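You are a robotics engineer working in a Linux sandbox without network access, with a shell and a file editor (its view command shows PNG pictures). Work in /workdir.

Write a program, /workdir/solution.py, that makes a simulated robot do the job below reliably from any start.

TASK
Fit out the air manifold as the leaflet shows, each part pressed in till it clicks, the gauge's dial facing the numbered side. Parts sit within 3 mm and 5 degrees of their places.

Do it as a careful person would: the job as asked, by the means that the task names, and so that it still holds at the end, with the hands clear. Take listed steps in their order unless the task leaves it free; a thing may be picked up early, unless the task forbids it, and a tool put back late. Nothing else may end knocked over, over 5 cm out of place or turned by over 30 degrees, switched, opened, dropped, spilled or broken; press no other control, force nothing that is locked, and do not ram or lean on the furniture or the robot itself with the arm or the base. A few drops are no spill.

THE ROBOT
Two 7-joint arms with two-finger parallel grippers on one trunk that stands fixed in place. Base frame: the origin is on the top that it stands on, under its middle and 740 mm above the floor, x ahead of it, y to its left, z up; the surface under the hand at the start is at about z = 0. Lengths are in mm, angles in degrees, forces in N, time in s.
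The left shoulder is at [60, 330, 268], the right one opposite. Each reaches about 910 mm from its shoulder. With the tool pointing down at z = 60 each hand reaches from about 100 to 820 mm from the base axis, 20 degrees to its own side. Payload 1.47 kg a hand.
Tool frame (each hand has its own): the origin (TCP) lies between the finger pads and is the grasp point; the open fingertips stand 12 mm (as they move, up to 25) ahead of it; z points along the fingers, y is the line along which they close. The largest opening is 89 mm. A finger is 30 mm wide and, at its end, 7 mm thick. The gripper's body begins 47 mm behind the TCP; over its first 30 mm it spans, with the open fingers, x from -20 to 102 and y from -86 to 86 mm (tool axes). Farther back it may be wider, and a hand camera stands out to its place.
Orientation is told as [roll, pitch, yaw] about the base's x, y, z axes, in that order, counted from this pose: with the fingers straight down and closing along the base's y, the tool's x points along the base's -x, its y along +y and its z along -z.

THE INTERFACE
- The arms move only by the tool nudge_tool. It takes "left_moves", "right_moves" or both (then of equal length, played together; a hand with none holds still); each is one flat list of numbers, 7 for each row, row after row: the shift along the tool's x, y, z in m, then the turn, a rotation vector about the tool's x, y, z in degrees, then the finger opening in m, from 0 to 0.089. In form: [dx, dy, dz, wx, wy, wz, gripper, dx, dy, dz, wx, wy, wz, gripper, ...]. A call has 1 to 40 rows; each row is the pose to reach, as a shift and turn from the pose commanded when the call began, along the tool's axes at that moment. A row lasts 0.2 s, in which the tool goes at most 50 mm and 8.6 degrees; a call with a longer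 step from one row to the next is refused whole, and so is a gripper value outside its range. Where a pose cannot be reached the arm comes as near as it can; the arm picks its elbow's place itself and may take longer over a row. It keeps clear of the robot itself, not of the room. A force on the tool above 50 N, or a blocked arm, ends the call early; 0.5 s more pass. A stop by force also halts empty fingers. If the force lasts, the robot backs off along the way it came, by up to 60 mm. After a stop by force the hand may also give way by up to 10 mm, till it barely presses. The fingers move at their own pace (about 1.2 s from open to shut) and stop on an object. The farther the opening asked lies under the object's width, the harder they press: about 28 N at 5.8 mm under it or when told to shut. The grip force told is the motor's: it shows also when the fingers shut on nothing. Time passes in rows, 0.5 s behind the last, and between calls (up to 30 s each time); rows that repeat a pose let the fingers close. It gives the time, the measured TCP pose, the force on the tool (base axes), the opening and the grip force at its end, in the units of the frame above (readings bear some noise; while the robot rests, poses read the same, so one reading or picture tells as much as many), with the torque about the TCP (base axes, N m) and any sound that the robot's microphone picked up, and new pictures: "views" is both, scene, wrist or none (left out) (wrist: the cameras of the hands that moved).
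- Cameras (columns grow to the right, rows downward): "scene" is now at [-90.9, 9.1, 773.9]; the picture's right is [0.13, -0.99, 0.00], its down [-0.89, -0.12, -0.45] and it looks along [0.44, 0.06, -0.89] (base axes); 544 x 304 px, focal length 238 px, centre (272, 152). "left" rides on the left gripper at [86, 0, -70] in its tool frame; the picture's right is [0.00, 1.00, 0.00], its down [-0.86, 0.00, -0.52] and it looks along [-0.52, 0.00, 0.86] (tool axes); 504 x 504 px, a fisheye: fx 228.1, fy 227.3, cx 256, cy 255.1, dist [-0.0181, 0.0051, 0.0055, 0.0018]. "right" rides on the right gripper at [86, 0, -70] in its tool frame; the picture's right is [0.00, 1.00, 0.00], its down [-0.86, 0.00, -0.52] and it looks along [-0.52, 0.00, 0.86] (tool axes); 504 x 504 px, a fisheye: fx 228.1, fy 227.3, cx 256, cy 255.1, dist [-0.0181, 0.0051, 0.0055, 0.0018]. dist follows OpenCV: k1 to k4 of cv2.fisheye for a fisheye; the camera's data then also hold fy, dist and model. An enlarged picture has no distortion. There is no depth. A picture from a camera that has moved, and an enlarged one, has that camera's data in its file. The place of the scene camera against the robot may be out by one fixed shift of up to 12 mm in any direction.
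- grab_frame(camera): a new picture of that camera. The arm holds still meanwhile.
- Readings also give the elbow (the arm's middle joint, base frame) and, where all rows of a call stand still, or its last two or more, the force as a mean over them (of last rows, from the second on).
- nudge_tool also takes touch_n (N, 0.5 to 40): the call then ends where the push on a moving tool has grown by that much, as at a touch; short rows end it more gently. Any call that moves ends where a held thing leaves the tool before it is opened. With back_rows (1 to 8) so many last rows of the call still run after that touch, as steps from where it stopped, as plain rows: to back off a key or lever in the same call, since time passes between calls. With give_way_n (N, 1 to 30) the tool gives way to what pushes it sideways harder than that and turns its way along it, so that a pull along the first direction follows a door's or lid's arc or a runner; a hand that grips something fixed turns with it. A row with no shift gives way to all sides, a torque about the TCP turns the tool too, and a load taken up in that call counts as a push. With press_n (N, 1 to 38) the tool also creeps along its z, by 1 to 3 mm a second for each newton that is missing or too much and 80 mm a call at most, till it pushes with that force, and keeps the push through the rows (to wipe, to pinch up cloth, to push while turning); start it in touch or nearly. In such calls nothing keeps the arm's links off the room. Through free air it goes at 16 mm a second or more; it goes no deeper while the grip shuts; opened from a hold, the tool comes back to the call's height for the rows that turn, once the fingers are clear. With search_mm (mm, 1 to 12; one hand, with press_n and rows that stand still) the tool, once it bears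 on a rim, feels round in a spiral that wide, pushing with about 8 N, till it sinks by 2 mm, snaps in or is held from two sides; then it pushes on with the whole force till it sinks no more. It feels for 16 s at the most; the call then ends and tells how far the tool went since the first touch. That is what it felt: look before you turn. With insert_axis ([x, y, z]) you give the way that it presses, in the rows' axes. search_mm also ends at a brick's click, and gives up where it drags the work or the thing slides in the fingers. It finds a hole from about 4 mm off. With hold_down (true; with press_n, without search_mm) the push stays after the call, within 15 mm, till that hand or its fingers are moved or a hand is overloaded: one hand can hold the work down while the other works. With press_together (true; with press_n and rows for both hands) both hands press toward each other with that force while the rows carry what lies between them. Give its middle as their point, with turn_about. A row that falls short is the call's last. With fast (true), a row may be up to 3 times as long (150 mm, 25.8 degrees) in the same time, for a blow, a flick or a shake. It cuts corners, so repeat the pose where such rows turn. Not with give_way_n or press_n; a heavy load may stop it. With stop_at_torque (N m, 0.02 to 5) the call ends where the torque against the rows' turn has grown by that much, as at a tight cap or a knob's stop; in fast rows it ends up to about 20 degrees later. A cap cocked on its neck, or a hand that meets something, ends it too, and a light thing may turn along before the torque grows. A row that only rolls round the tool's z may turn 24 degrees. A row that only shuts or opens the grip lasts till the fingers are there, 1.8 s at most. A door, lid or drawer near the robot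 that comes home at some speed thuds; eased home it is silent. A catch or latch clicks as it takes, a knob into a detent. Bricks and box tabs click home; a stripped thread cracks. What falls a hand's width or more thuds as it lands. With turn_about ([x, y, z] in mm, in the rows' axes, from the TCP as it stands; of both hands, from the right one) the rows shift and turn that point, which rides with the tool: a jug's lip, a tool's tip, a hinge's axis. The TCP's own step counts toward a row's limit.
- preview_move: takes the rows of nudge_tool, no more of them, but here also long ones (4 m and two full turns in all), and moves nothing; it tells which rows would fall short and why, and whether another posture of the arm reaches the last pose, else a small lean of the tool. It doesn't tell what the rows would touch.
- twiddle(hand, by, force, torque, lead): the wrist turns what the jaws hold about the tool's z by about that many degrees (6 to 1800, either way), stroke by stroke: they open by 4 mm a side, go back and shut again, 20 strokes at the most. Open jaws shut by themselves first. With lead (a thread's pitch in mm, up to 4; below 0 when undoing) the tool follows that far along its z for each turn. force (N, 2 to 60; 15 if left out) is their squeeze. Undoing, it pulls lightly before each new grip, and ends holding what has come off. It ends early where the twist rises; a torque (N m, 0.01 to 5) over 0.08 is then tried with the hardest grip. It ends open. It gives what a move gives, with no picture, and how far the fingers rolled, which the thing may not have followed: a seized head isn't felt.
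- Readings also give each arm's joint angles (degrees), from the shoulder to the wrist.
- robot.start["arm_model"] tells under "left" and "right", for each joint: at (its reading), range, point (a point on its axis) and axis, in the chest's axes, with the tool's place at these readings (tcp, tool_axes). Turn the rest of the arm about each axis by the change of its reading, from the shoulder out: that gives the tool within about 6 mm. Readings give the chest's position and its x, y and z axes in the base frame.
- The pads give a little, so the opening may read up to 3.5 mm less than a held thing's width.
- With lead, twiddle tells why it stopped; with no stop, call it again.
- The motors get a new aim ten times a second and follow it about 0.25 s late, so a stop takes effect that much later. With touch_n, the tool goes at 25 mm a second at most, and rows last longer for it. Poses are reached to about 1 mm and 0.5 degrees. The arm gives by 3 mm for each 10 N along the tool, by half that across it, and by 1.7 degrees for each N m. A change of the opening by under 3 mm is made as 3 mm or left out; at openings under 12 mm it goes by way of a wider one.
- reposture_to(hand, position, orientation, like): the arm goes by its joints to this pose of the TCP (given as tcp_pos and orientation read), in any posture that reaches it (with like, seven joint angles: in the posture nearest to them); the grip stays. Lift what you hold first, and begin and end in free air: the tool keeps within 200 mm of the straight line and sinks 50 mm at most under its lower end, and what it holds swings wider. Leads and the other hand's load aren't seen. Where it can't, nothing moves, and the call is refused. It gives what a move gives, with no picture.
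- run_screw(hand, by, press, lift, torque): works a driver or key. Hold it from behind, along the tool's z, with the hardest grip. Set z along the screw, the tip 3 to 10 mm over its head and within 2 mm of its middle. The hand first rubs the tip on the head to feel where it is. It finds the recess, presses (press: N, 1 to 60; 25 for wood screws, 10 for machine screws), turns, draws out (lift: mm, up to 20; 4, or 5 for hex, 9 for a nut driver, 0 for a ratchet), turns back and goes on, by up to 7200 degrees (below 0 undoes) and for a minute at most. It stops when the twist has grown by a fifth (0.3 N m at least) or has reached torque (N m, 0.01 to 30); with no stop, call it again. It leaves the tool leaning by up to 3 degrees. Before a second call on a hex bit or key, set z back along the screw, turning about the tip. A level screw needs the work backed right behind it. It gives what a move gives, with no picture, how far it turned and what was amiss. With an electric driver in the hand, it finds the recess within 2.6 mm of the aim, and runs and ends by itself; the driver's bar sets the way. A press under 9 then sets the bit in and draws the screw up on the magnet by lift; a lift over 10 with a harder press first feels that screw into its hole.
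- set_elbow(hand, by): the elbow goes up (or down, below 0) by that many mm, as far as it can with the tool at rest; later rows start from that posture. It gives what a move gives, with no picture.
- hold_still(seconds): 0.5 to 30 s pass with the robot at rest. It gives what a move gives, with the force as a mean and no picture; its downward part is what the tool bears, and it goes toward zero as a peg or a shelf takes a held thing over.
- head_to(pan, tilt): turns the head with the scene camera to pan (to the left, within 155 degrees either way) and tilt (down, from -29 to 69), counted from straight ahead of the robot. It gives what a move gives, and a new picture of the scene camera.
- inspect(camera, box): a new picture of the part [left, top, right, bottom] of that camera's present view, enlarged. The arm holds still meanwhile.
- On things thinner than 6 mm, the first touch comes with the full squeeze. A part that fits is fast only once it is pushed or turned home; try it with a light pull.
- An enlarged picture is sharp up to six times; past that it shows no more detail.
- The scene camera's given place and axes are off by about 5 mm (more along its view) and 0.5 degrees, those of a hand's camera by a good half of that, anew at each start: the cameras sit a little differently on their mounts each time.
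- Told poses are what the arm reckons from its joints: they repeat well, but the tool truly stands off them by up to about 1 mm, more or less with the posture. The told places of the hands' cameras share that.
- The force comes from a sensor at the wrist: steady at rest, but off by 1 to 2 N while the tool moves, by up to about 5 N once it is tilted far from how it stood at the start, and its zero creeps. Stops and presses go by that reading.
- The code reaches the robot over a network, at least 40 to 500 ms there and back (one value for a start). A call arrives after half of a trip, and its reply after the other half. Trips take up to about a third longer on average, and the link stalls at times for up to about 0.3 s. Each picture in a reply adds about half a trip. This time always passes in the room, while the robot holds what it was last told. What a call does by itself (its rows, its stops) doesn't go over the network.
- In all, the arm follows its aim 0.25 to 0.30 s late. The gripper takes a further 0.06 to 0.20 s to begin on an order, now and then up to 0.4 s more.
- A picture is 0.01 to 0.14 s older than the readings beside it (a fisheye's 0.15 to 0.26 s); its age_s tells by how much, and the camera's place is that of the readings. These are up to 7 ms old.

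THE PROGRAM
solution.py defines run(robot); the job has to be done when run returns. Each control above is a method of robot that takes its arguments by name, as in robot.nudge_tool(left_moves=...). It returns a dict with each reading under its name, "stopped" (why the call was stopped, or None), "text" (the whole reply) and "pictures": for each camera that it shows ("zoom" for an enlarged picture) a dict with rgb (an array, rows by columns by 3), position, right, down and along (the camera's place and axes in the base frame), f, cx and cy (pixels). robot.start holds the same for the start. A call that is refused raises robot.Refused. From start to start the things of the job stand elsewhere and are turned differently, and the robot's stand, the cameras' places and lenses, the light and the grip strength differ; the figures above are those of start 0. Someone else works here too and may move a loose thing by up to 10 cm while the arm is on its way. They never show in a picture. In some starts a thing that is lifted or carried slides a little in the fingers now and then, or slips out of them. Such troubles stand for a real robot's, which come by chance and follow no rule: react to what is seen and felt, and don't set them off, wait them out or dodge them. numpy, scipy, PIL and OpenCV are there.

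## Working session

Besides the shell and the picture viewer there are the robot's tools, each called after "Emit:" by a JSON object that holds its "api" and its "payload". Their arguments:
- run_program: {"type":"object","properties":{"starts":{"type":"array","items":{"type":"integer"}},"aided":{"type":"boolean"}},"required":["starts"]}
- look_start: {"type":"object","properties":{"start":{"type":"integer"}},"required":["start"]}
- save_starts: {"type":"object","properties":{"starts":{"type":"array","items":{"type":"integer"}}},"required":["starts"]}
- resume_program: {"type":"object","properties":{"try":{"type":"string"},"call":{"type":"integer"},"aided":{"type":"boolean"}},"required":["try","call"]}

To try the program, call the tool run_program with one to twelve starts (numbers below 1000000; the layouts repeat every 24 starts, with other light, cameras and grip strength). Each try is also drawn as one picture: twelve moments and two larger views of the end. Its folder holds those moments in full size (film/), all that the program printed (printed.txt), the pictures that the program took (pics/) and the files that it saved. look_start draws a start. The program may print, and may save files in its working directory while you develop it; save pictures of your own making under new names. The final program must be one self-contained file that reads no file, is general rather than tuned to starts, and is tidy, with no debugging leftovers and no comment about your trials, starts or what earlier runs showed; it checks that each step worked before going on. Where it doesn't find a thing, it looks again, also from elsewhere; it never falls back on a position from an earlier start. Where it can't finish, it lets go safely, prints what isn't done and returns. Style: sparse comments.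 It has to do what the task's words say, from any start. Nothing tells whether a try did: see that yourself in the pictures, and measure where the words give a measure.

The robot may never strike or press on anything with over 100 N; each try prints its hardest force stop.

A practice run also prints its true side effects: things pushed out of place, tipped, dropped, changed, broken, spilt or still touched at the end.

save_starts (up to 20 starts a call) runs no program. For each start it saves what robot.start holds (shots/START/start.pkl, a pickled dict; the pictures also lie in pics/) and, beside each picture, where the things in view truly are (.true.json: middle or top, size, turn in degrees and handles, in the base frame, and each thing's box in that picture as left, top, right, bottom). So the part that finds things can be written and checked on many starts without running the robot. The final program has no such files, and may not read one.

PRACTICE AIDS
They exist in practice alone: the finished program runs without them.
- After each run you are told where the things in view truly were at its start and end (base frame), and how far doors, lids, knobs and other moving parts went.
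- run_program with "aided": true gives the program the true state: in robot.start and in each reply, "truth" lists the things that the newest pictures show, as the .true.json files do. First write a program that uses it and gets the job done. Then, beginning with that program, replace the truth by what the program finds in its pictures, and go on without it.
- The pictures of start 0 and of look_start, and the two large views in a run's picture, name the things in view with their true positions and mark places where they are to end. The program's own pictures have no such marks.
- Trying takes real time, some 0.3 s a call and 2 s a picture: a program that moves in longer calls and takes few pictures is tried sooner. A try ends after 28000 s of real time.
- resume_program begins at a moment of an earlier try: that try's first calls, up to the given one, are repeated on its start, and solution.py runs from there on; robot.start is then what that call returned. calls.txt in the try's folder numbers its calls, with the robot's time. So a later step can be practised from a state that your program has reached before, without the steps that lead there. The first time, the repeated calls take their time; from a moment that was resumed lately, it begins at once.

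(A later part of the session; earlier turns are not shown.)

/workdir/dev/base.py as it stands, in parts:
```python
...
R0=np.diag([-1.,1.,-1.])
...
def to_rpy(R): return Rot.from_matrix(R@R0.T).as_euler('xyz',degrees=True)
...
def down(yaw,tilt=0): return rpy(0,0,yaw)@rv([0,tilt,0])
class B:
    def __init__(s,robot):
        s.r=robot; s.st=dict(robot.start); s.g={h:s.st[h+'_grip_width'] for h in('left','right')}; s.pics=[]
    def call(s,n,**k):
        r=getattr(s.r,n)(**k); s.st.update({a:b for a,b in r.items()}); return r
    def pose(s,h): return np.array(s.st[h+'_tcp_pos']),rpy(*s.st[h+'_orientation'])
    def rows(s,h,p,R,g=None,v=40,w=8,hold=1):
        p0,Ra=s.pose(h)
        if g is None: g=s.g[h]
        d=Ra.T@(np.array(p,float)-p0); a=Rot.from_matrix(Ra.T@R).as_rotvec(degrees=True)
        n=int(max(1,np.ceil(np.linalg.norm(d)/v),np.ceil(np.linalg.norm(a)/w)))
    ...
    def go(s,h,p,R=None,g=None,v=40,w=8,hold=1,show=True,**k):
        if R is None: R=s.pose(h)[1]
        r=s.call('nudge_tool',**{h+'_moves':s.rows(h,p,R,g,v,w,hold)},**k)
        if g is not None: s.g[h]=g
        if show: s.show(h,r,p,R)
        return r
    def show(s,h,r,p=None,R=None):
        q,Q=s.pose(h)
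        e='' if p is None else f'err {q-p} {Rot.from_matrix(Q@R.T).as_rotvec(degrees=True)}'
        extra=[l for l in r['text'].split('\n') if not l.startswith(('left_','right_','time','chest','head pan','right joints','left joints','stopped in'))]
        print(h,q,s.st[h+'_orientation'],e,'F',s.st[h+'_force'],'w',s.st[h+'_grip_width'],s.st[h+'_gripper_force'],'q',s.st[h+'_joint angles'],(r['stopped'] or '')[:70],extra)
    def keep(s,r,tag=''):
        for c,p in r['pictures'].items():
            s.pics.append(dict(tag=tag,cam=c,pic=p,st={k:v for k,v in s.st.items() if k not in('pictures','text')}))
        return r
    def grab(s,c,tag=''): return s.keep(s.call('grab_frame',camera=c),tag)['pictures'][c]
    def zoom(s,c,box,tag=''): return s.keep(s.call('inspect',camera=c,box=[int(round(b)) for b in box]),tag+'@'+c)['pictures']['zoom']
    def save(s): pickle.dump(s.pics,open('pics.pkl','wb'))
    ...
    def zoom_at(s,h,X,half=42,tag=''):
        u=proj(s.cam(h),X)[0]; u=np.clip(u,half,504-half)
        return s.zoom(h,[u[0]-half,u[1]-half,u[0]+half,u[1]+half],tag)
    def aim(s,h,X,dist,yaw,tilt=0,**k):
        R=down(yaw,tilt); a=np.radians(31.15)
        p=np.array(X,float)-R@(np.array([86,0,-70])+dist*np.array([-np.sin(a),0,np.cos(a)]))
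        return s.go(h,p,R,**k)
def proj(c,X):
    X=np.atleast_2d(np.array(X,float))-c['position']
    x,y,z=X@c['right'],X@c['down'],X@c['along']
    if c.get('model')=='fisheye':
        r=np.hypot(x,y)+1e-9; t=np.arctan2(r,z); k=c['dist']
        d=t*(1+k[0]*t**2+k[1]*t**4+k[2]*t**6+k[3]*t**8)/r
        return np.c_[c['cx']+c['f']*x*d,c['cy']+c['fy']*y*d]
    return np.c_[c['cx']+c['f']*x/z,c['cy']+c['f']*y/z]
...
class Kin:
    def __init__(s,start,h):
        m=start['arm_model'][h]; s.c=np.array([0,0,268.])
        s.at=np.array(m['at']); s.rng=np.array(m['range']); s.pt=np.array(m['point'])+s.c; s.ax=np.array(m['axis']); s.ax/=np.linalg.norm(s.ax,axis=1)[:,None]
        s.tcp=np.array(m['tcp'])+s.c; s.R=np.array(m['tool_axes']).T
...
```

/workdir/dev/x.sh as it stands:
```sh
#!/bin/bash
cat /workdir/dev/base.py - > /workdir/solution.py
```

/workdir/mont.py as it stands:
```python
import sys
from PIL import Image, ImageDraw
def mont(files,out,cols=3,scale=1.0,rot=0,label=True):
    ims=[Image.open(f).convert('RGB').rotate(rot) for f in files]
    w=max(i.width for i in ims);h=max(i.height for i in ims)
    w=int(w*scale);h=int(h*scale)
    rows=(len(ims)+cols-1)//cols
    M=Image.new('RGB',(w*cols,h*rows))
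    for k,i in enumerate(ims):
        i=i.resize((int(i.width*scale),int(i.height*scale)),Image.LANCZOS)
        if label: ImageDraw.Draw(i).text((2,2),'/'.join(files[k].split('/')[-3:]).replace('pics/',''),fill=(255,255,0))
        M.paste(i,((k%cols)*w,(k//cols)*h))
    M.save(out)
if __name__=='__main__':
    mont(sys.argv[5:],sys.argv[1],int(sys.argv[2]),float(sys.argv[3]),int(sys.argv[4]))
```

View /tmp/a.png

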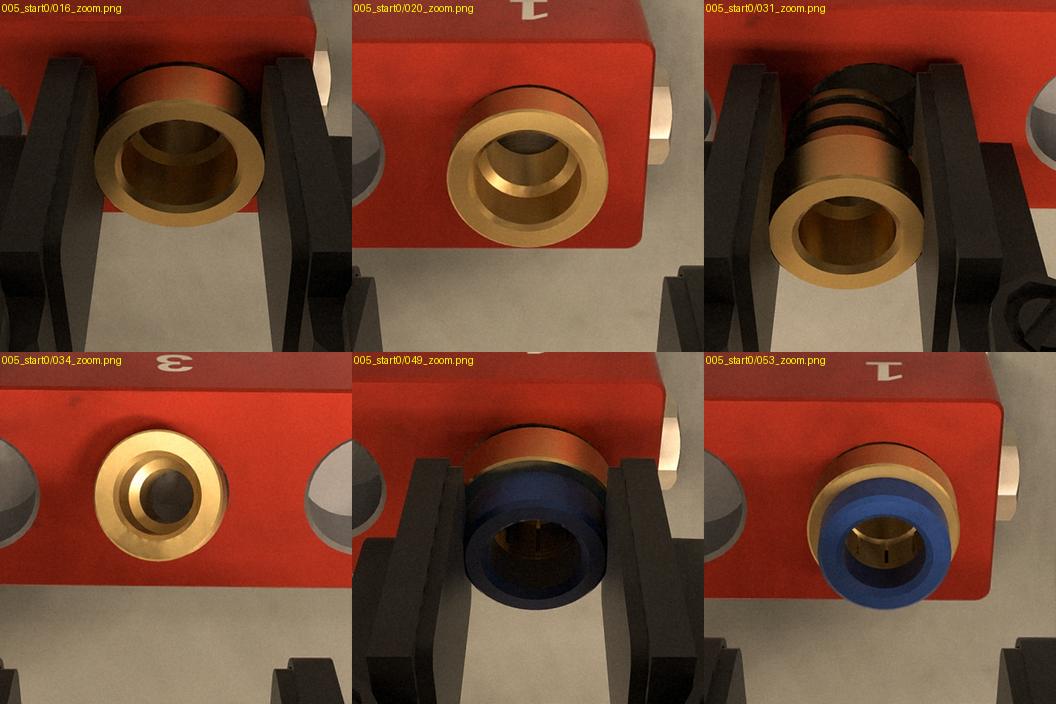

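```bash
cd /workdir; python3 - <<'E'
s=open('dev/base.py').read()
a=s.index("    def show(");b=s.index("    def keep(")
s=s[:a]+'''    def show(s,h,r,p=None,R=None):
        q,Q=s.pose(h)
        std=('tcp_pos','orientation','force','moment','grip_width','gripper_force','joint angles','elbow')
        extra=[l[:150] for l in r['text'].split('\\n') if not l.startswith(tuple(a+'_'+b+':' for a in('left','right') for b in std)+('time','chest','head pan','right joints','left joints','stopped in'))]
        print(h[0],q,s.st[h+'_orientation'],'F',s.st[h+'_force'],'w',s.st[h+'_grip_width'],(r['stopped'] or '')[28:70],*extra,file=LOG,flush=True)
    def press(s,h,n,rows=5,**k):
        t=s.st['time']
        r=s.call('nudge_tool',**{h+'_moves':[0,0,0,0,0,0,s.g[h]/1000]*rows},press_n=n,**k); print('press',n,k,round(s.st['time']-t,1),end=' ',file=LOG); s.show(h,r); return r
'''+s[b:]
s=s.replace("class B:\n    def __init__(s,robot):\n","def log(*a): print(*a,file=LOG,flush=True)\nclass B:\n    def __init__(s,robot):\n        global LOG; LOG=open('log.txt','w')\n")
open('dev/base.py','w').write(s)
E
dev/x.sh <<'E'
def run(robot):
    b=B(robot); h='right'
    b.go(h,[325,154,110],down(0),g=0,hold=5)
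    b.go(h,[325,154,70],v=2,touch_n=4)
    for n in (5,10,15,20,25,30,38): b.press(h,n)
    b.go(h,[325,154,130],g=50); b.zoom_at(h,[325,154,45])
    b.go(h,[324,74,130],g=0,hold=5)
    b.go(h,[324,74,60],v=2,touch_n=4)
    for n in (5,10,15,20,25,30,38): b.press(h,n)
    b.go(h,[325,74,130],g=50); b.zoom_at(h,[325,74,45])
    b.save()
E
cat > dev/last.sh <<'E'
#!/bin/bash
cd /workdir; R=$(ls -d runs/*|tail -1); echo $R; cat $R/log.txt
F=$(ls $R/pics/*.png | grep -v 000_); [ -n "$F" ] && python3 mont.py /tmp/a.png ${1:-4} ${2:-0.6} 0 $F
E
chmod +x dev/last.sh
```

```text
(no output)
```

Emit:
{"api": "resume_program", "payload": {"try": "005_start0", "call": 40}}

```text
start 0: the program ran to its end; ended at 142 s after 22 calls; force stops 0; side effects: none; picture: runs/006_start0/film.png
truly, at the start (base frame, mm): red manifold block middle [325.0, 78.0, 19.0], turned -90.0 degrees; large brass cartridge middle [62.0, 116.0, 12.0], turned 179.0 degrees; blue release collet middle [103.0, -56.0, 9.0], turned -129.0 degrees; large brass cartridge middle [435.0, 51.0, 12.0], turned 80.0 degrees; blue release collet middle [249.0, -248.0, 9.0], turned 31.0 degrees; small brass cartridge middle [186.0, 288.0, 12.0], turned 177.0 degrees; orange release collet middle [120.0, 207.0, 9.0], turned -18.0 degrees; large brass cartridge middle [538.0, 312.0, 12.0], turned -25.0 degrees; blue release collet middle [393.0, -37.0, 9.0], turned 138.0 degrees; small brass cartridge middle [430.0, 101.0, 12.0], turned -32.0 degrees; orange release collet middle [167.0, 86.0, 9.0], turned 77.0 degrees; push-in hose tail middle [259.0, -49.0, 9.0], turned -134.0 degrees; push-in hose tail middle [443.0, -18.0, 9.0], turned -12.0 degrees; yellow blanking stopper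 middle [409.0, -147.0, 10.0], turned -91.0 degrees; sintered bronze silencer middle [230.0, 360.0, 8.0], turned -82.0 degrees; black pressure gauge middle [382.0, -221.0, 10.0], turned -51.0 degrees
truly, at the end (base frame, mm): red manifold block middle [325.0, 78.0, 19.0], turned -90.0 degrees; large brass cartridge middle [62.0, 116.0, 12.0], turned 179.0 degrees; blue release collet middle [103.0, -56.0, 9.0], turned -129.0 degrees; large brass cartridge middle [325.0, 155.0, 36.0], turned 80.0 degrees; blue release collet middle [249.0, -248.0, 9.0], turned 31.0 degrees; small brass cartridge middle [186.0, 288.0, 12.0], turned 177.0 degrees; orange release collet middle [120.0, 207.0, 9.0], turned -18.0 degrees; large brass cartridge middle [538.0, 312.0, 12.0], turned -25.0 degrees; blue release collet middle [325.0, 155.0, 47.0], turned 136.0 degrees; small brass cartridge middle [323.0, 75.0, 45.0], turned -29.0 degrees; orange release collet middle [167.0, 86.0, 9.0], turned 77.0 degrees; push-in hose tail middle [259.0, -49.0, 9.0], turned -134.0 degrees; push-in hose tail middle [443.0, -18.0, 9.0], turned -12.0 degrees; yellow blanking stopper middle [409.0, -147.0, 10.0], turned -91.0 degrees; sintered bronze silencer middle [230.0, 360.0, 8.0], turned -82.0 degrees; black pressure gauge middle [382.0, -221.0, 10.0], turned -51.0 degrees
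```

```bash
cd /workdir; dev/last.sh
```

```text
runs/006_start0
r [324.5 154.2 110.6] [0.0, -0.2, -0.2] F [-0.2, 0.1, 0.0] w 0.0  left_mean force: [-0.11, 0.06, -0.11] right_mean force: [-0.02, 0.05, -0.33]
r [325.5 154.5  81.1] [0.0, -0.2, -0.2] F [-0.1, -0.3, 0.4] w 0.0 d): the force on the tool changed by as mu
press 5 {} 2.0 r [325.6 154.6  81. ] [0.1, -0.2, -0.1] F [-1.3, -1.0, 4.9] w 0.0  left_mean force: [-0.1, 0.08, -0.12] right_mean force: [-1.06, -1.18, 4.59]
press 10 {} 2.1 r [325.6 154.7  80.9] [0.1, -0.2, -0.1] F [-2.7, -3.4, 10.0] w 0.0  left_mean force: [-0.12, 0.07, -0.12] right_mean force: [-2.32, -3.03, 9.15]
press 15 {} 2.0 r [325.6 154.9  80.8] [0.1, -0.2, -0.1] F [-3.9, -5.8, 14.1] w 0.0  left_mean force: [-0.11, 0.07, -0.15] right_mean force: [-3.81, -5.87, 14.52]
press 20 {} 2.0 r [325.7 155.   80.7] [0.0, -0.2, -0.1] F [-5.4, -8.8, 19.8] w 0.0  left_mean force: [-0.11, 0.07, -0.16] right_mean force: [-5.14, -8.36, 19.25]
press 25 {} 2.1 r [325.4 155.1  80.7] [0.0, -0.2, -0.1] F [-6.7, -11.4, 25.1] w 0.0  left_mean force: [-0.1, 0.08, -0.14] right_mean force: [-6.49, -10.94, 24.24]
press 30 {} 2.1 r [325.3 155.1  80.5] [0.0, -0.2, -0.2] F [-6.9, -13.9, 29.4] w 0.0  left_mean force: [-0.14, 0.07, -0.14] right_mean force: [-7.6, -13.4, 29.27] heard: snap
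press 38 {} 2.2 r [325.  155.4  79.9] [0.0, -0.2, -0.1] F [-10.5, -17.9, 38.4] w 0.0  left_mean force: [-0.13, 0.04, -0.13] right_mean force: [-10.09, -17.38, 36.79] heard: snap
r [325.6 152.4 108.5] [0.1, -0.3, -0.1] F [-0.2, 0.1, -0.4] w 50.4 
r [323.9  74.1 129.7] [0.1, -0.4, -0.1] F [0.1, -0.2, -0.2] w 0.0  left_mean force: [-0.12, 0.04, -0.13] right_mean force: [-0.09, -0.1, -0.24]
r [323.6  74.1  84.7] [0.1, -0.4, -0.1] F [0.1, -0.1, 0.8] w 0.0 d): the force on the tool changed by as mu
press 5 {} 2.0 r [324.1  74.6  84.6] [0.2, -0.5, -0.1] F [-0.5, -1.3, 5.0] w 0.0  left_mean force: [-0.08, 0.04, -0.13] right_mean force: [-0.35, -1.18, 4.32]
press 10 {} 2.1 r [325.2  75.5  84.3] [0.4, -0.6, -0.1] F [-0.5, -1.7, 10.1] w 0.0  left_mean force: [-0.06, 0.06, -0.14] right_mean force: [-0.45, -1.73, 9.16]
press 15 {} 2.0 r [325.3  75.6  84.3] [0.3, -0.7, -0.1] F [-1.3, -4.5, 14.7] w 0.0  left_mean force: [-0.06, 0.05, -0.15] right_mean force: [-1.44, -4.35, 14.53]
press 20 {} 2.1 r [326.2  75.9  83.9] [0.4, -0.8, -0.2] F [-1.8, -5.9, 19.5] w 0.0  left_mean force: [-0.07, 0.02, -0.13] right_mean force: [-1.97, -5.98, 18.93]
press 25 {} 2.1 r [326.5  77.2  83.6] [0.6, -0.9, -0.2] F [-1.7, -4.7, 23.2] w 0.0  left_mean force: [-0.06, 0.03, -0.14] right_mean force: [-2.81, -5.38, 23.66]
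press 30 {} 2.0 r [326.8  78.7  83. ] [0.6, -0.9, -0.2] F [-3.9, -6.4, 30.5] w 0.0  left_mean force: [-0.05, 0.03, -0.13] right_mean force: [-3.62, -6.19, 29.21]
press 38 {} 2.1 r [326.9  78.8  82.9] [0.5, -0.9, -0.2] F [-6.1, -9.6, 36.8] w 0.0  left_mean force: [-0.06, 0.05, -0.14] right_mean force: [-6.19, -9.59, 36.89]
r [321.7  69.2 109. ] [0.1, -0.2, -0.1] F [-0.2, 0.1, -0.3] w 49.7 
```

```bash
cd /workdir; dev/x.sh <<'E'
import time
def run(robot):
    b=B(robot); h='right'
    t0=time.time(); log(t0)
    b.go(h,[380,-80,200],down(0))
    p0,Ra=b.pose(h); c=np.zeros(3); rng=np.random.default_rng(0)
    for i in range(16):
        d=rng.normal(size=3)*([30,30,0.5,0.5][i%4]); c+=d
        n=3 if i%4<2 else 1
        rows=[]
        for j in list(range(1,n+1))+[n]*(i//8*3): rows+=[float(x) for x in R0@d*j/n/1000]+[0,0,0,.089]
        b.call('nudge_tool',right_moves=rows)
        log(d,b.pose(h)[0]-c-p0,b.st[h+'_orientation'],round(time.time()-t0,2),b.st['time'])
    b.call('hold_still',seconds=20); log(b.pose(h)[0]-c-p0,round(time.time()-t0,2),b.st['time'])
    b.grab(h);  log(round(time.time()-t0,2),b.st['time'])
    b.zoom(h,[200,200,284,284]);  log(round(time.time()-t0,2),b.st['time'])
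    b.zoom('scene',[200,100,290,151]);  log(round(time.time()-t0,2),b.st['time'])
    log(time.time())
E
```

```text
(no output)
```

Emit:
{"api": "run_program", "payload": {"starts": [0,4,8]}}

```text
start 0: the program ran to its end; ended at 53 s after 21 calls; force stops 0; side effects: none; picture: runs/007_start0/film.png
truly, at the start (base frame, mm): red manifold block middle [325.0, 78.0, 19.0], turned -90.0 degrees; large brass cartridge middle [62.0, 116.0, 12.0], turned 179.0 degrees; blue release collet middle [103.0, -56.0, 9.0], turned -129.0 degrees; large brass cartridge middle [435.0, 51.0, 12.0], turned 80.0 degrees; blue release collet middle [249.0, -248.0, 9.0], turned 31.0 degrees; small brass cartridge middle [186.0, 288.0, 12.0], turned 177.0 degrees; orange release collet middle [120.0, 207.0, 9.0], turned -18.0 degrees; large brass cartridge middle [538.0, 312.0, 12.0], turned -25.0 degrees; blue release collet middle [393.0, -37.0, 9.0], turned 138.0 degrees; small brass cartridge middle [430.0, 101.0, 12.0], turned -32.0 degrees; orange release collet middle [167.0, 86.0, 9.0], turned 77.0 degrees; push-in hose tail middle [259.0, -49.0, 9.0], turned -134.0 degrees; push-in hose tail middle [443.0, -18.0, 9.0], turned -12.0 degrees; yellow blanking stopper middle [409.0, -147.0, 10.0], turned -91.0 degrees; sintered bronze silencer middle [230.0, 360.0, 8.0], turned -82.0 degrees; black pressure gauge middle [382.0, -221.0, 10.0], turned -51.0 degrees
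truly, at the end (base frame, mm): red manifold block middle [325.0, 78.0, 19.0], turned -90.0 degrees; large brass cartridge middle [62.0, 116.0, 12.0], turned 179.0 degrees; blue release collet middle [103.0, -56.0, 9.0], turned -129.0 degrees; large brass cartridge middle [435.0, 51.0, 12.0], turned 80.0 degrees; blue release collet middle [249.0, -248.0, 9.0], turned 31.0 degrees; small brass cartridge middle [186.0, 288.0, 12.0], turned 177.0 degrees; orange release collet middle [120.0, 207.0, 9.0], turned -18.0 degrees; large brass cartridge middle [538.0, 312.0, 12.0], turned -25.0 degrees; blue release collet middle [393.0, -37.0, 9.0], turned 138.0 degrees; small brass cartridge middle [430.0, 101.0, 12.0], turned -32.0 degrees; orange release collet middle [167.0, 86.0, 9.0], turned 77.0 degrees; push-in hose tail middle [259.0, -49.0, 9.0], turned -134.0 degrees; push-in hose tail middle [443.0, -18.0, 9.0], turned -12.0 degrees; yellow blanking stopper middle [409.0, -147.0, 10.0], turned -91.0 degrees; sintered bronze silencer middle [230.0, 360.0, 8.0], turned -82.0 degrees; black pressure gauge middle [382.0, -221.0, 10.0], turned -51.0 degrees

start 4: the program ran to its end; ended at 50 s after 21 calls; force stops 0; side effects: none; picture: runs/007_start4/film.png
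truly, at the start (base frame, mm): red manifold block middle [321.0, 66.0, 19.0], turned -92.0 degrees; large brass cartridge middle [237.0, 372.0, 12.0], turned -33.0 degrees; blue release collet middle [403.0, 42.0, 9.0], turned -59.0 degrees; large brass cartridge middle [499.0, 323.0, 12.0], turned 148.0 degrees; blue release collet middle [88.0, 0.0, 9.0], turned -135.0 degrees; small brass cartridge middle [45.0, 138.0, 12.0], turned 142.0 degrees; orange release collet middle [166.0, -2.0, 9.0], turned 89.0 degrees; large brass cartridge middle [404.0, 119.0, 12.0], turned -169.0 degrees; blue release collet middle [105.0, -133.0, 9.0], turned 44.0 degrees; small brass cartridge middle [195.0, 197.0, 12.0], turned 70.0 degrees; orange release collet middle [414.0, -89.0, 9.0], turned -42.0 degrees; push-in hose tail middle [372.0, -232.0, 9.0], turned 100.0 degrees; push-in hose tail middle [102.0, 64.0, 9.0], turned 106.0 degrees; yellow blanking stopper middle [103.0, -211.0, 10.0], turned -128.0 degrees; sintered bronze silencer middle [411.0, 276.0, 8.0], turned 142.0 degrees; black pressure gauge middle [419.0, -169.0, 10.0], turned -47.0 degrees
truly, at the end (base frame, mm): red manifold block middle [321.0, 66.0, 19.0], turned -92.0 degrees; large brass cartridge middle [237.0, 372.0, 12.0], turned -33.0 degrees; blue release collet middle [403.0, 42.0, 9.0], turned -59.0 degrees; large brass cartridge middle [499.0, 323.0, 12.0], turned 148.0 degrees; blue release collet middle [88.0, 0.0, 9.0], turned -135.0 degrees; small brass cartridge middle [45.0, 138.0, 12.0], turned 142.0 degrees; orange release collet middle [166.0, -2.0, 9.0], turned 89.0 degrees; large brass cartridge middle [404.0, 119.0, 12.0], turned -169.0 degrees; blue release collet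 middle [105.0, -133.0, 9.0], turned 44.0 degrees; small brass cartridge middle [195.0, 197.0, 12.0], turned 70.0 degrees; orange release collet middle [414.0, -89.0, 9.0], turned -42.0 degrees; push-in hose tail middle [372.0, -232.0, 9.0], turned 100.0 degrees; push-in hose tail middle [102.0, 64.0, 9.0], turned 106.0 degrees; yellow blanking stopper middle [103.0, -211.0, 10.0], turned -128.0 degrees; sintered bronze silencer middle [411.0, 276.0, 8.0], turned 142.0 degrees; black pressure gauge middle [419.0, -169.0, 10.0], turned -47.0 degrees

start 8: the program ran to its end; ended at 51 s after 21 calls; force stops 0; side effects: none; picture: runs/007_start8/film.png
truly, at the start (base frame, mm): red manifold block middle [316.0, 81.0, 19.0], turned -91.0 degrees; large brass cartridge middle [162.0, 8.0, 12.0], turned -18.0 degrees; blue release collet middle [124.0, -69.0, 9.0], turned 161.0 degrees; large brass cartridge middle [86.0, 162.0, 12.0], turned -127.0 degrees; blue release collet middle [152.0, 184.0, 9.0], turned 108.0 degrees; small brass cartridge middle [436.0, 286.0, 12.0], turned 16.0 degrees; orange release collet middle [117.0, 73.0, 9.0], turned 107.0 degrees; large brass cartridge middle [414.0, 27.0, 12.0], turned -153.0 degrees; blue release collet middle [425.0, -48.0, 9.0], turned 115.0 degrees; small brass cartridge middle [155.0, 124.0, 12.0], turned -168.0 degrees; orange release collet middle [435.0, -151.0, 9.0], turned -79.0 degrees; push-in hose tail middle [143.0, -240.0, 9.0], turned 156.0 degrees; push-in hose tail middle [266.0, -218.0, 9.0], turned 79.0 degrees; yellow blanking stopper middle [411.0, 141.0, 10.0], turned -121.0 degrees; sintered bronze silencer middle [148.0, 252.0, 8.0], turned 18.0 degrees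; black pressure gauge middle [166.0, -102.0, 10.0], turned 161.0 degrees
truly, at the end (base frame, mm): red manifold block middle [316.0, 81.0, 19.0], turned -91.0 degrees; large brass cartridge middle [162.0, 8.0, 12.0], turned -18.0 degrees; blue release collet middle [124.0, -69.0, 9.0], turned 161.0 degrees; large brass cartridge middle [86.0, 162.0, 12.0], turned -127.0 degrees; blue release collet middle [152.0, 184.0, 9.0], turned 108.0 degrees; small brass cartridge middle [436.0, 286.0, 12.0], turned 16.0 degrees; orange release collet middle [117.0, 73.0, 9.0], turned 107.0 degrees; large brass cartridge middle [414.0, 27.0, 12.0], turned -153.0 degrees; blue release collet middle [425.0, -48.0, 9.0], turned 115.0 degrees; small brass cartridge middle [155.0, 124.0, 12.0], turned -168.0 degrees; orange release collet middle [435.0, -151.0, 9.0], turned -79.0 degrees; push-in hose tail middle [143.0, -240.0, 9.0], turned 156.0 degrees; push-in hose tail middle [266.0, -218.0, 9.0], turned 79.0 degrees; yellow blanking stopper middle [411.0, 141.0, 10.0], turned -121.0 degrees; sintered bronze silencer middle [148.0, 252.0, 8.0], turned 18.0 degrees; black pressure gauge middle [166.0, -102.0, 10.0], turned 161.0 degrees
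```

```bash
cd /workdir; cat runs/007*/log.txt; for r in runs/008* runs/009*; do head -1 $r/log.txt; tail -5 $r/log.txt; done
```

```text
1798214112.3545332
r [379.8 -80.  199.9] [0.0, -0.1, 0.0] F [0.2, 0.0, -0.3] w 88.8 
[ 3.77 -3.96 19.21] [ 0.43 -0.14 -0.01] [0.0, -0.1, -0.1] 1.64 3.3
[  3.15 -16.07  10.85] [ 0.28  0.03 -0.06] [0.1, -0.1, -0.1] 2.71 5.0
[ 0.65  0.47 -0.35] [ 0.83 -0.24  0.19] [0.0, 0.0, 0.0] 3.52 6.2
[-0.63 -0.31  0.02] [ 0.36 -0.03  0.37] [0.0, 0.0, 0.0] 4.46 7.5
[-69.75  -6.56 -37.38] [ 0.31 -0.36 -0.35] [0.0, -0.2, 0.0] 5.55 9.1
[-21.97 -16.33  -9.49] [0.08 0.06 0.04] [0.0, -0.1, 0.0] 6.3 10.8
[ 0.21  0.52 -0.06] [ 0.07 -0.36  0.2 ] [0.0, 0.0, 0.0] 6.84 12.0
[ 0.68 -0.33  0.18] [ 0.59  0.07 -0.37] [0.0, 0.0, 0.0] 7.67 13.2
[ 27.1    2.82 -22.3 ] [ 0.59 -0.45 -0.27] [0.0, 0.0, 0.0] 8.86 15.5
[-27.65 -13.73   6.61] [ 0.44  0.19 -0.58] [0.0, 0.0, 0.0] 10.0 17.7
[-0.5  -0.1  -0.08] [ 0.94  0.29 -0.5 ] [0.0, 0.0, 0.0] 11.08 19.5
[0.27 0.11 0.18] [ 0.67  0.18 -0.77] [0.0, 0.0, 0.0] 11.95 21.4
[-19.61  -3.89  23.52] [-0.01 -0.03 -0.29] [0.0, 0.0, 0.0] 12.95 23.6
[ 44.8  -37.77  45.42] [ 0.39 -0.06  0.09] [0.0, -0.1, 0.0] 14.14 25.9
[0.67 0.39 0.13] [ 0.51 -0.25 -0.24] [0.0, 0.0, 0.0] 14.9 27.7
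[-0.16  0.73  0.98] [ 0.97 -0.18 -0.32] [0.0, 0.0, 0.0] 15.81 29.6
[ 0.97 -0.18 -0.32] 23.79 50.6
24.92 50.6
25.74 50.6
26.35 50.6
1798214138.7000394
1798214111.515479
r [379.7 -80.5 199.6] [0.0, 0.1, -0.2] F [0.1, 0.0, -0.1] w 88.8 
[ 3.77 -3.96 19.21] [1.13 0.26 1.19] [0.1, 0.0, -0.2] 1.65 3.0
[  3.15 -16.07  10.85] [0.08 0.03 0.64] [0.1, 0.0, -0.2] 2.31 4.5
[ 0.65  0.47 -0.35] [0.53 0.56 0.59] [0.0, 0.0, -0.2] 2.86 5.6
[-0.63 -0.31  0.02] [1.06 0.77 0.57] [0.0, 0.0, -0.2] 3.66 6.7
[-69.75  -6.56 -37.38] [ 0.11  0.04 -0.25] [0.0, -0.1, -0.2] 4.41 8.2
[-21.97 -16.33  -9.49] [0.28 0.76 0.04] [0.0, 0.0, -0.2] 5.11 9.8
[ 0.21  0.52 -0.06] [ 0.27  0.04 -0.1 ] [0.0, 0.0, -0.2] 5.6 10.8
[ 0.68 -0.33  0.18] [ 0.59  0.57 -0.07] [0.0, 0.0, -0.2] 6.34 12.0
[ 27.1    2.82 -22.3 ] [ 0.19 -0.05  0.03] [0.0, 0.0, -0.2] 7.35 14.2
[-27.65 -13.73   6.61] [0.64 0.19 0.32] [0.0, 0.0, -0.2] 8.72 16.5
[-0.5  -0.1  -0.08] [0.24 0.49 0.4 ] [0.0, 0.0, -0.2] 9.81 18.2
[0.27 0.11 0.18] [-0.03  0.38  0.23] [0.0, 0.0, -0.2] 10.57 19.8
[-19.61  -3.89  23.52] [ 0.09  0.27 -0.09] [0.0, 0.0, -0.2] 11.74 21.9
[ 44.8  -37.77  45.42] [0.59 0.04 0.39] [0.0, 0.0, -0.2] 13.14 24.0
[0.67 0.39 0.13] [ 0.71  0.85 -0.04] [0.0, 0.0, -0.2] 13.88 25.7
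[-0.16  0.73  0.98] [ 0.87 -0.08  0.08] [0.0, 0.0, -0.2] 14.62 27.4
[ 0.87 -0.08 -0.02] 22.48 48.3
23.51 48.3
24.59 48.3
25.37 48.3
1798214136.8815053
1798214112.2483668
r [380.3 -80.1 199.6] [-0.1, 0.0, 0.0] F [0.0, 0.1, -0.2] w 88.8 
[ 3.77 -3.96 19.21] [-0.57 -0.14  0.59] [0.0, 0.0, 0.0] 1.89 3.1
[  3.15 -16.07  10.85] [-0.52  0.63  0.74] [0.0, 0.0, 0.0] 2.88 4.7
[ 0.65  0.47 -0.35] [0.03 0.06 0.99] [0.0, 0.0, 0.0] 3.62 5.8
[-0.63 -0.31  0.02] [-0.54  0.27  0.67] [0.0, 0.0, 0.0] 4.33 6.9
[-69.75  -6.56 -37.38] [-0.59  0.14  0.65] [0.0, -0.1, 0.0] 5.14 8.4
[-21.97 -16.33  -9.49] [-0.32 -0.04  0.64] [0.0, 0.0, 0.0] 5.87 10.0
[ 0.21  0.52 -0.06] [-0.53  0.44  0.7 ] [0.0, 0.0, 0.0] 6.4 11.2
[ 0.68 -0.33  0.18] [-0.31  0.37  0.13] [0.0, 0.0, 0.0] 7.1 12.4
[ 27.1    2.82 -22.3 ] [-0.11 -0.15  0.53] [0.0, 0.0, 0.0] 8.05 14.6
[-27.65 -13.73   6.61] [-0.46 -0.01  0.62] [0.0, 0.0, 0.0] 9.0 16.7
[-0.5  -0.1  -0.08] [0.04 0.09 0.6 ] [0.0, 0.0, 0.0] 9.92 18.4
[0.27 0.11 0.18] [-0.23 -0.02  0.43] [0.0, 0.0, 0.0] 10.67 20.2
[-19.61  -3.89  23.52] [-0.11 -0.03  0.11] [0.0, 0.0, 0.0] 11.62 22.3
[ 44.8  -37.77  45.42] [-0.11 -0.06 -0.01] [0.0, 0.0, 0.0] 12.84 24.5
[0.67 0.39 0.13] [0.11 0.35 0.76] [0.0, 0.0, 0.0] 13.88 26.2
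[-0.16  0.73  0.98] [ 0.27 -0.38 -0.22] [0.0, 0.0, 0.0] 14.65 28.0
[ 0.27 -0.38 -0.22] 22.32 48.9
23.33 48.9
24.13 48.9
24.74 48.9
1798214136.9884918head: cannot open 'runs/008*/log.txt' for reading: No such file or directory
tail: cannot open 'runs/008*/log.txt' for reading: No such file or directory
head: cannot open 'runs/009*/log.txt' for reading: No such file or directory
tail: cannot open 'runs/009*/log.txt' for reading: No such file or directory
```

```bash
cd /workdir; cat >> dev/base.py <<'E'
def frame(z,x):
    z=np.array(z,float);z/=np.linalg.norm(z);x=np.array(x,float);x-=z*(x@z);x/=np.linalg.norm(x); return np.c_[x,np.cross(z,x),z]
def rp(b,h,p,R,like=None):
    k={} if like is None else dict(like=[float(x) for x in like])
    try: r=b.call('reposture_to',hand=h,position=[float(x) for x in p],orientation=[float(x) for x in to_rpy(R)],**k); log('rp',b.st[h+'_joint angles']); return True
    except b.r.Refused as e: log('refused',e)
E
dev/x.sh <<'E'
def run(robot):
    b=B(robot); h='right'
    r=b.call('head_to',pan=0,tilt=30); c=r['pictures']['scene']
    def shoot(X,w,tag):
        u=proj(c,X)[0]; b.zoom('scene',[u[0]-w,u[1]-w*.56,u[0]+w,u[1]+w*.56],tag)
    def side(X,zg,g):
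        b.go(h,[X[0],X[1],100],down(0),g=g,show=False); b.go(h,[X[0],X[1],zg],show=False); b.go(h,[X[0],X[1],zg],g=g-20,hold=4)
        b.go(h,[400,-50,330],show=False)
        P=c['position']+420*c['along']
        rp(b,h,P,frame([0,1,0],c['along'])); shoot(P+[0,25,0],45,'part')
        return P
    def back(X,zg,g):
        rp(b,h,[400,-50,330],down(0),[42,-7,-13,118,-2,68,-150]); b.go(h,[X[0],X[1],100],down(0),show=False); b.go(h,[X[0],X[1],zg]); b.go(h,[X[0],X[1],zg],g=g,hold=4,show=False); b.go(h,[X[0],X[1],100],show=False)
    P=side([435,51],43,36); shoot(P+[0,-90,0],110,'yz')
    rp(b,h,P,frame([0,1,0],-c['down'])); shoot(P+[0,-90,0],110,'xz'); shoot(P+[0,-10,0],50,'xz')
    back([435,51],43,36)
    side([393,-37],39,32); back([393,-37],39,32)
    b.go(h,[400,-50,330],g=89); rp(b,h,P,frame([0,1,0],c['along'])); shoot(P+[0,-90,0],110,'yz')
    rp(b,h,[300,-150,330],frame([-.6,.5,-.1],[0,0,-1])); b.grab(h)
    h='left'
    b.go(h,[330,360,130],down(0)); b.aim(h,[230,360,8],170,0,10); b.zoom_at(h,[230,360,8])
    b.go(h,[330,300,330],down(0))
    rp(b,h,[200,200,330],frame([-.5,-.6,-.5],[0,0,-1])); b.grab(h)
    b.save()
E
```

```text
(no output)
```

Emit:
{"api": "run_program", "payload": {"starts": [0]}}

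```text
start 0: the program ran to its end; ended at 74 s after 38 calls; force stops 0; side effects: none; picture: runs/008_start0/film.png
truly, at the start (base frame, mm): red manifold block middle [325.0, 78.0, 19.0], turned -90.0 degrees; large brass cartridge middle [62.0, 116.0, 12.0], turned 179.0 degrees; blue release collet middle [103.0, -56.0, 9.0], turned -129.0 degrees; large brass cartridge middle [435.0, 51.0, 12.0], turned 80.0 degrees; blue release collet middle [249.0, -248.0, 9.0], turned 31.0 degrees; small brass cartridge middle [186.0, 288.0, 12.0], turned 177.0 degrees; orange release collet middle [120.0, 207.0, 9.0], turned -18.0 degrees; large brass cartridge middle [538.0, 312.0, 12.0], turned -25.0 degrees; blue release collet middle [393.0, -37.0, 9.0], turned 138.0 degrees; small brass cartridge middle [430.0, 101.0, 12.0], turned -32.0 degrees; orange release collet middle [167.0, 86.0, 9.0], turned 77.0 degrees; push-in hose tail middle [259.0, -49.0, 9.0], turned -134.0 degrees; push-in hose tail middle [443.0, -18.0, 9.0], turned -12.0 degrees; yellow blanking stopper middle [409.0, -147.0, 10.0], turned -91.0 degrees; sintered bronze silencer middle [230.0, 360.0, 8.0], turned -82.0 degrees; black pressure gauge middle [382.0, -221.0, 10.0], turned -51.0 degrees
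truly, at the end (base frame, mm): red manifold block middle [325.0, 78.0, 19.0], turned -90.0 degrees; large brass cartridge middle [62.0, 116.0, 12.0], turned 179.0 degrees; blue release collet middle [103.0, -56.0, 9.0], turned -129.0 degrees; large brass cartridge middle [435.0, 51.0, 12.0], turned 80.0 degrees; blue release collet middle [249.0, -248.0, 9.0], turned 31.0 degrees; small brass cartridge middle [186.0, 288.0, 12.0], turned 177.0 degrees; orange release collet middle [120.0, 207.0, 9.0], turned -18.0 degrees; large brass cartridge middle [538.0, 312.0, 12.0], turned -25.0 degrees; blue release collet middle [394.0, -36.0, 9.0], turned 137.0 degrees; small brass cartridge middle [430.0, 101.0, 12.0], turned -32.0 degrees; orange release collet middle [167.0, 86.0, 9.0], turned 77.0 degrees; push-in hose tail middle [259.0, -49.0, 9.0], turned -134.0 degrees; push-in hose tail middle [443.0, -18.0, 9.0], turned -12.0 degrees; yellow blanking stopper middle [409.0, -147.0, 10.0], turned -91.0 degrees; sintered bronze silencer middle [230.0, 360.0, 8.0], turned -82.0 degrees; black pressure gauge middle [382.0, -221.0, 10.0], turned -51.0 degrees
```

```bash
cd /workdir; dev/last.sh 3 1
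```

```text
runs/008_start0
r [434.6  51.6  43.2] [-0.1, 0.1, -0.1] F [-0.2, -0.2, -0.3] w 28.1  left_mean force: [0.01, 0.05, -0.08] right_mean force: [-0.07, -0.02, -0.28]
refused it found no way there; nothing moved
rp [34.8, -40.5, -4.7, 128.4, 85.7, 58.7, -57.7]
rp [44.1, -7.6, -4.2, 108.5, -0.6, 79.1, -139.9]
r [435.3  51.4  42.7] [-0.1, 0.0, -0.1] F [0.2, 0.2, -0.7] w 28.1 
r [392.6 -37.   39.3] [0.1, -0.2, 0.4] F [-0.2, 0.0, 0.1] w 23.5  left_mean force: [0.01, 0.07, -0.09] right_mean force: [-0.06, -0.07, 0.05]
refused it found no way there; nothing moved
rp [43.3, -7.6, -3.5, 108.6, -0.5, 78.9, -139.9]
r [393.  -36.7  38.8] [0.0, 0.1, 0.1] F [-0.4, 0.0, -0.5] w 23.5 
r [400.2 -50.3 330.2] [0.1, 0.0, 0.1] F [-0.1, 0.0, -0.2] w 88.8 
rp [22.3, -40.3, 1.8, 128.5, 90.3, 66.2, 32.0]
rp [-2.8, 3.3, 1.6, 122.5, 48.3, 123.7, 37.6]
l [330.2 359.3 130. ] [-0.1, 0.0, 0.0] F [0.0, -0.1, -0.4] w 88.8 
l [241.3 360.5  82.7] [-0.1, 9.8, 0.0] F [0.5, 0.0, -0.1] w 88.8 
l [330.1 299.2 329.6] [0.3, 0.3, -0.2] F [0.1, 0.2, -0.5] w 88.8 
rp [-37.6, -38.9, 20.2, 141.5, 39.9, 127.6, 31.5]
```

View /tmp/a.png

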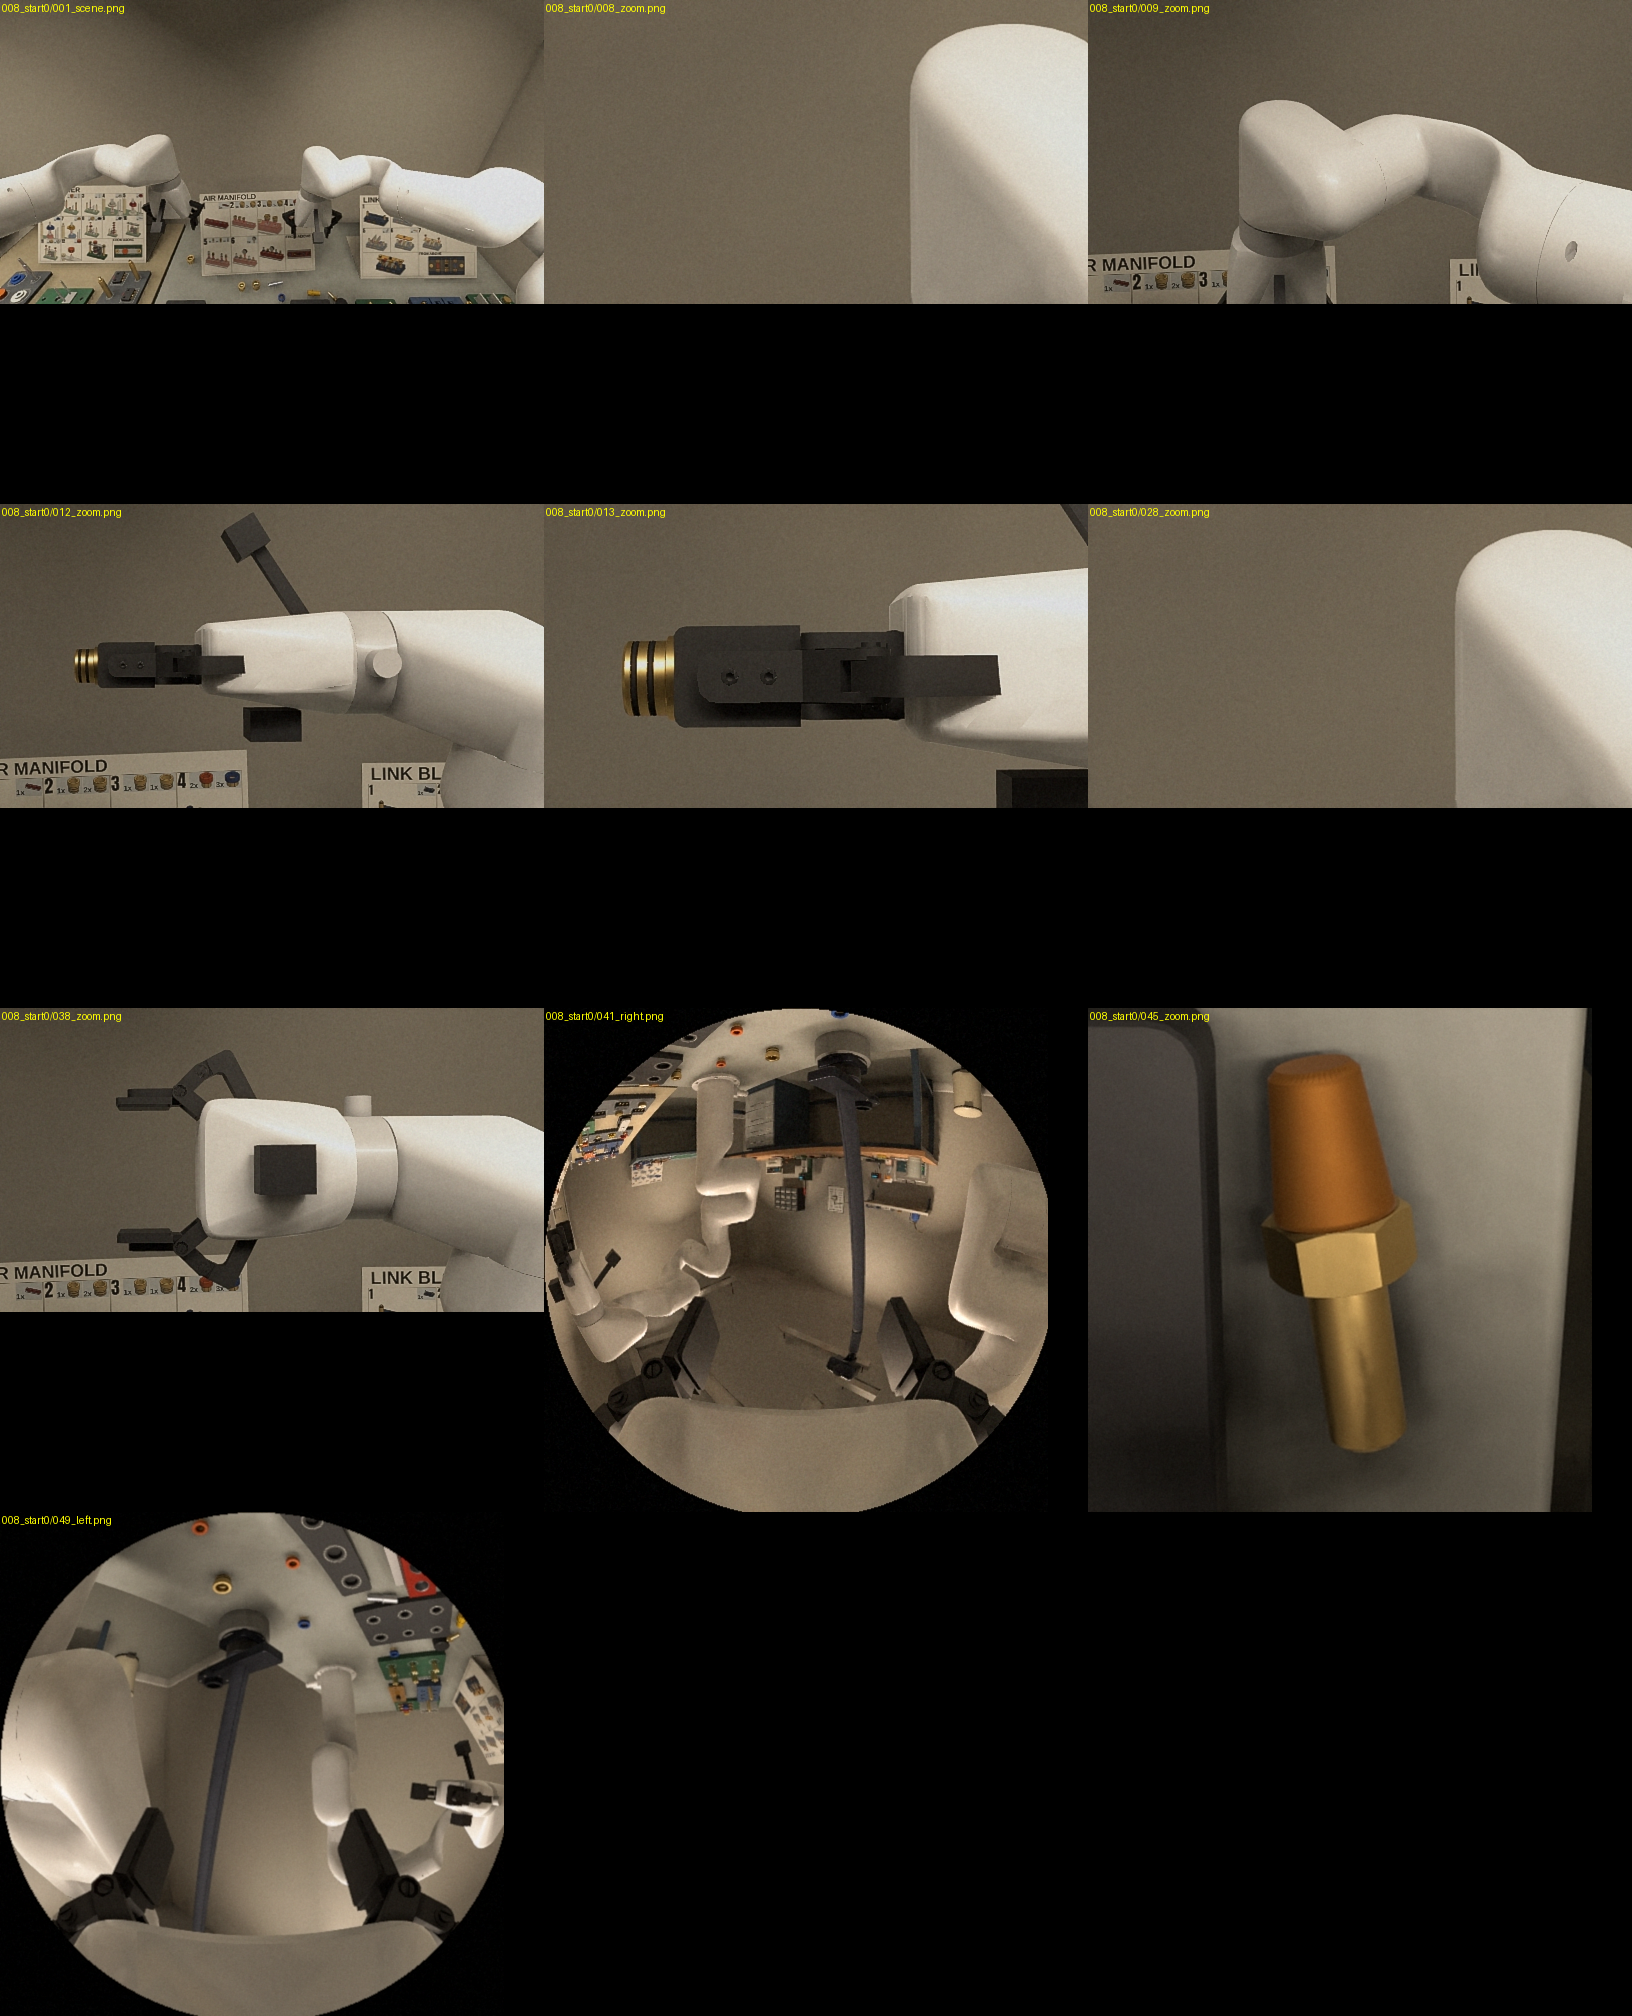

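```bash
cd /workdir; sed -i "s/'joint angles','elbow')/'joint angles','elbow','mean force')/" dev/base.py; sed -n 10,16p runs/005_start0/calls.txt; dev/x.sh <<'E'
def run(robot):
    b=B(robot); h='right'
    def reset():
        b.go(h,[325,154.5,130],down(0),g=0,hold=5,show=False); b.go(h,[325,154.5,90],down(0),show=False)
        b.go(h,[325,154.5,60],v=2,touch_n=3)
    reset()
    for n in (10,20): b.press(h,n,give_way_n=1); log(b.st['right_moment'])
    r=b.call('hold_still',seconds=1); b.show(h,r)
    r=b.call('nudge_tool',right_moves=[0,0,-.02,0,0,0,0]*2); b.show(h,r)
    reset()
    b.press(h,20,insert_axis=[.2,-.3,1])
    r=b.call('nudge_tool',right_moves=[0,0,-.02,0,0,0,0]*2); b.show(h,r)
    reset()
    for d in ([0,0,2],[0,0,2],[1,0,0],[0,-1,0],[0,-1,0],[0,0,2],[0,0,-6]):
        r=b.call('nudge_tool',right_moves=([x/1000 for x in d]+[0,0,0,0])*3); log(d); b.show(h,r)
    reset()
    for n in (22,26,30,34,38): b.press(h,n,give_way_n=1)
    r=b.call('nudge_tool',right_moves=[0,0,-.03,0,0,0,0]*2); b.show(h,r)
    reset()
E
```

```text
10 23.0 s nudge_tool
11 26.2 s nudge_tool
12 26.7 s inspect
13 30.0 s nudge_tool
14 31.7 s nudge_tool
15 32.1 s inspect
16 34.2 s nudge_tool
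```

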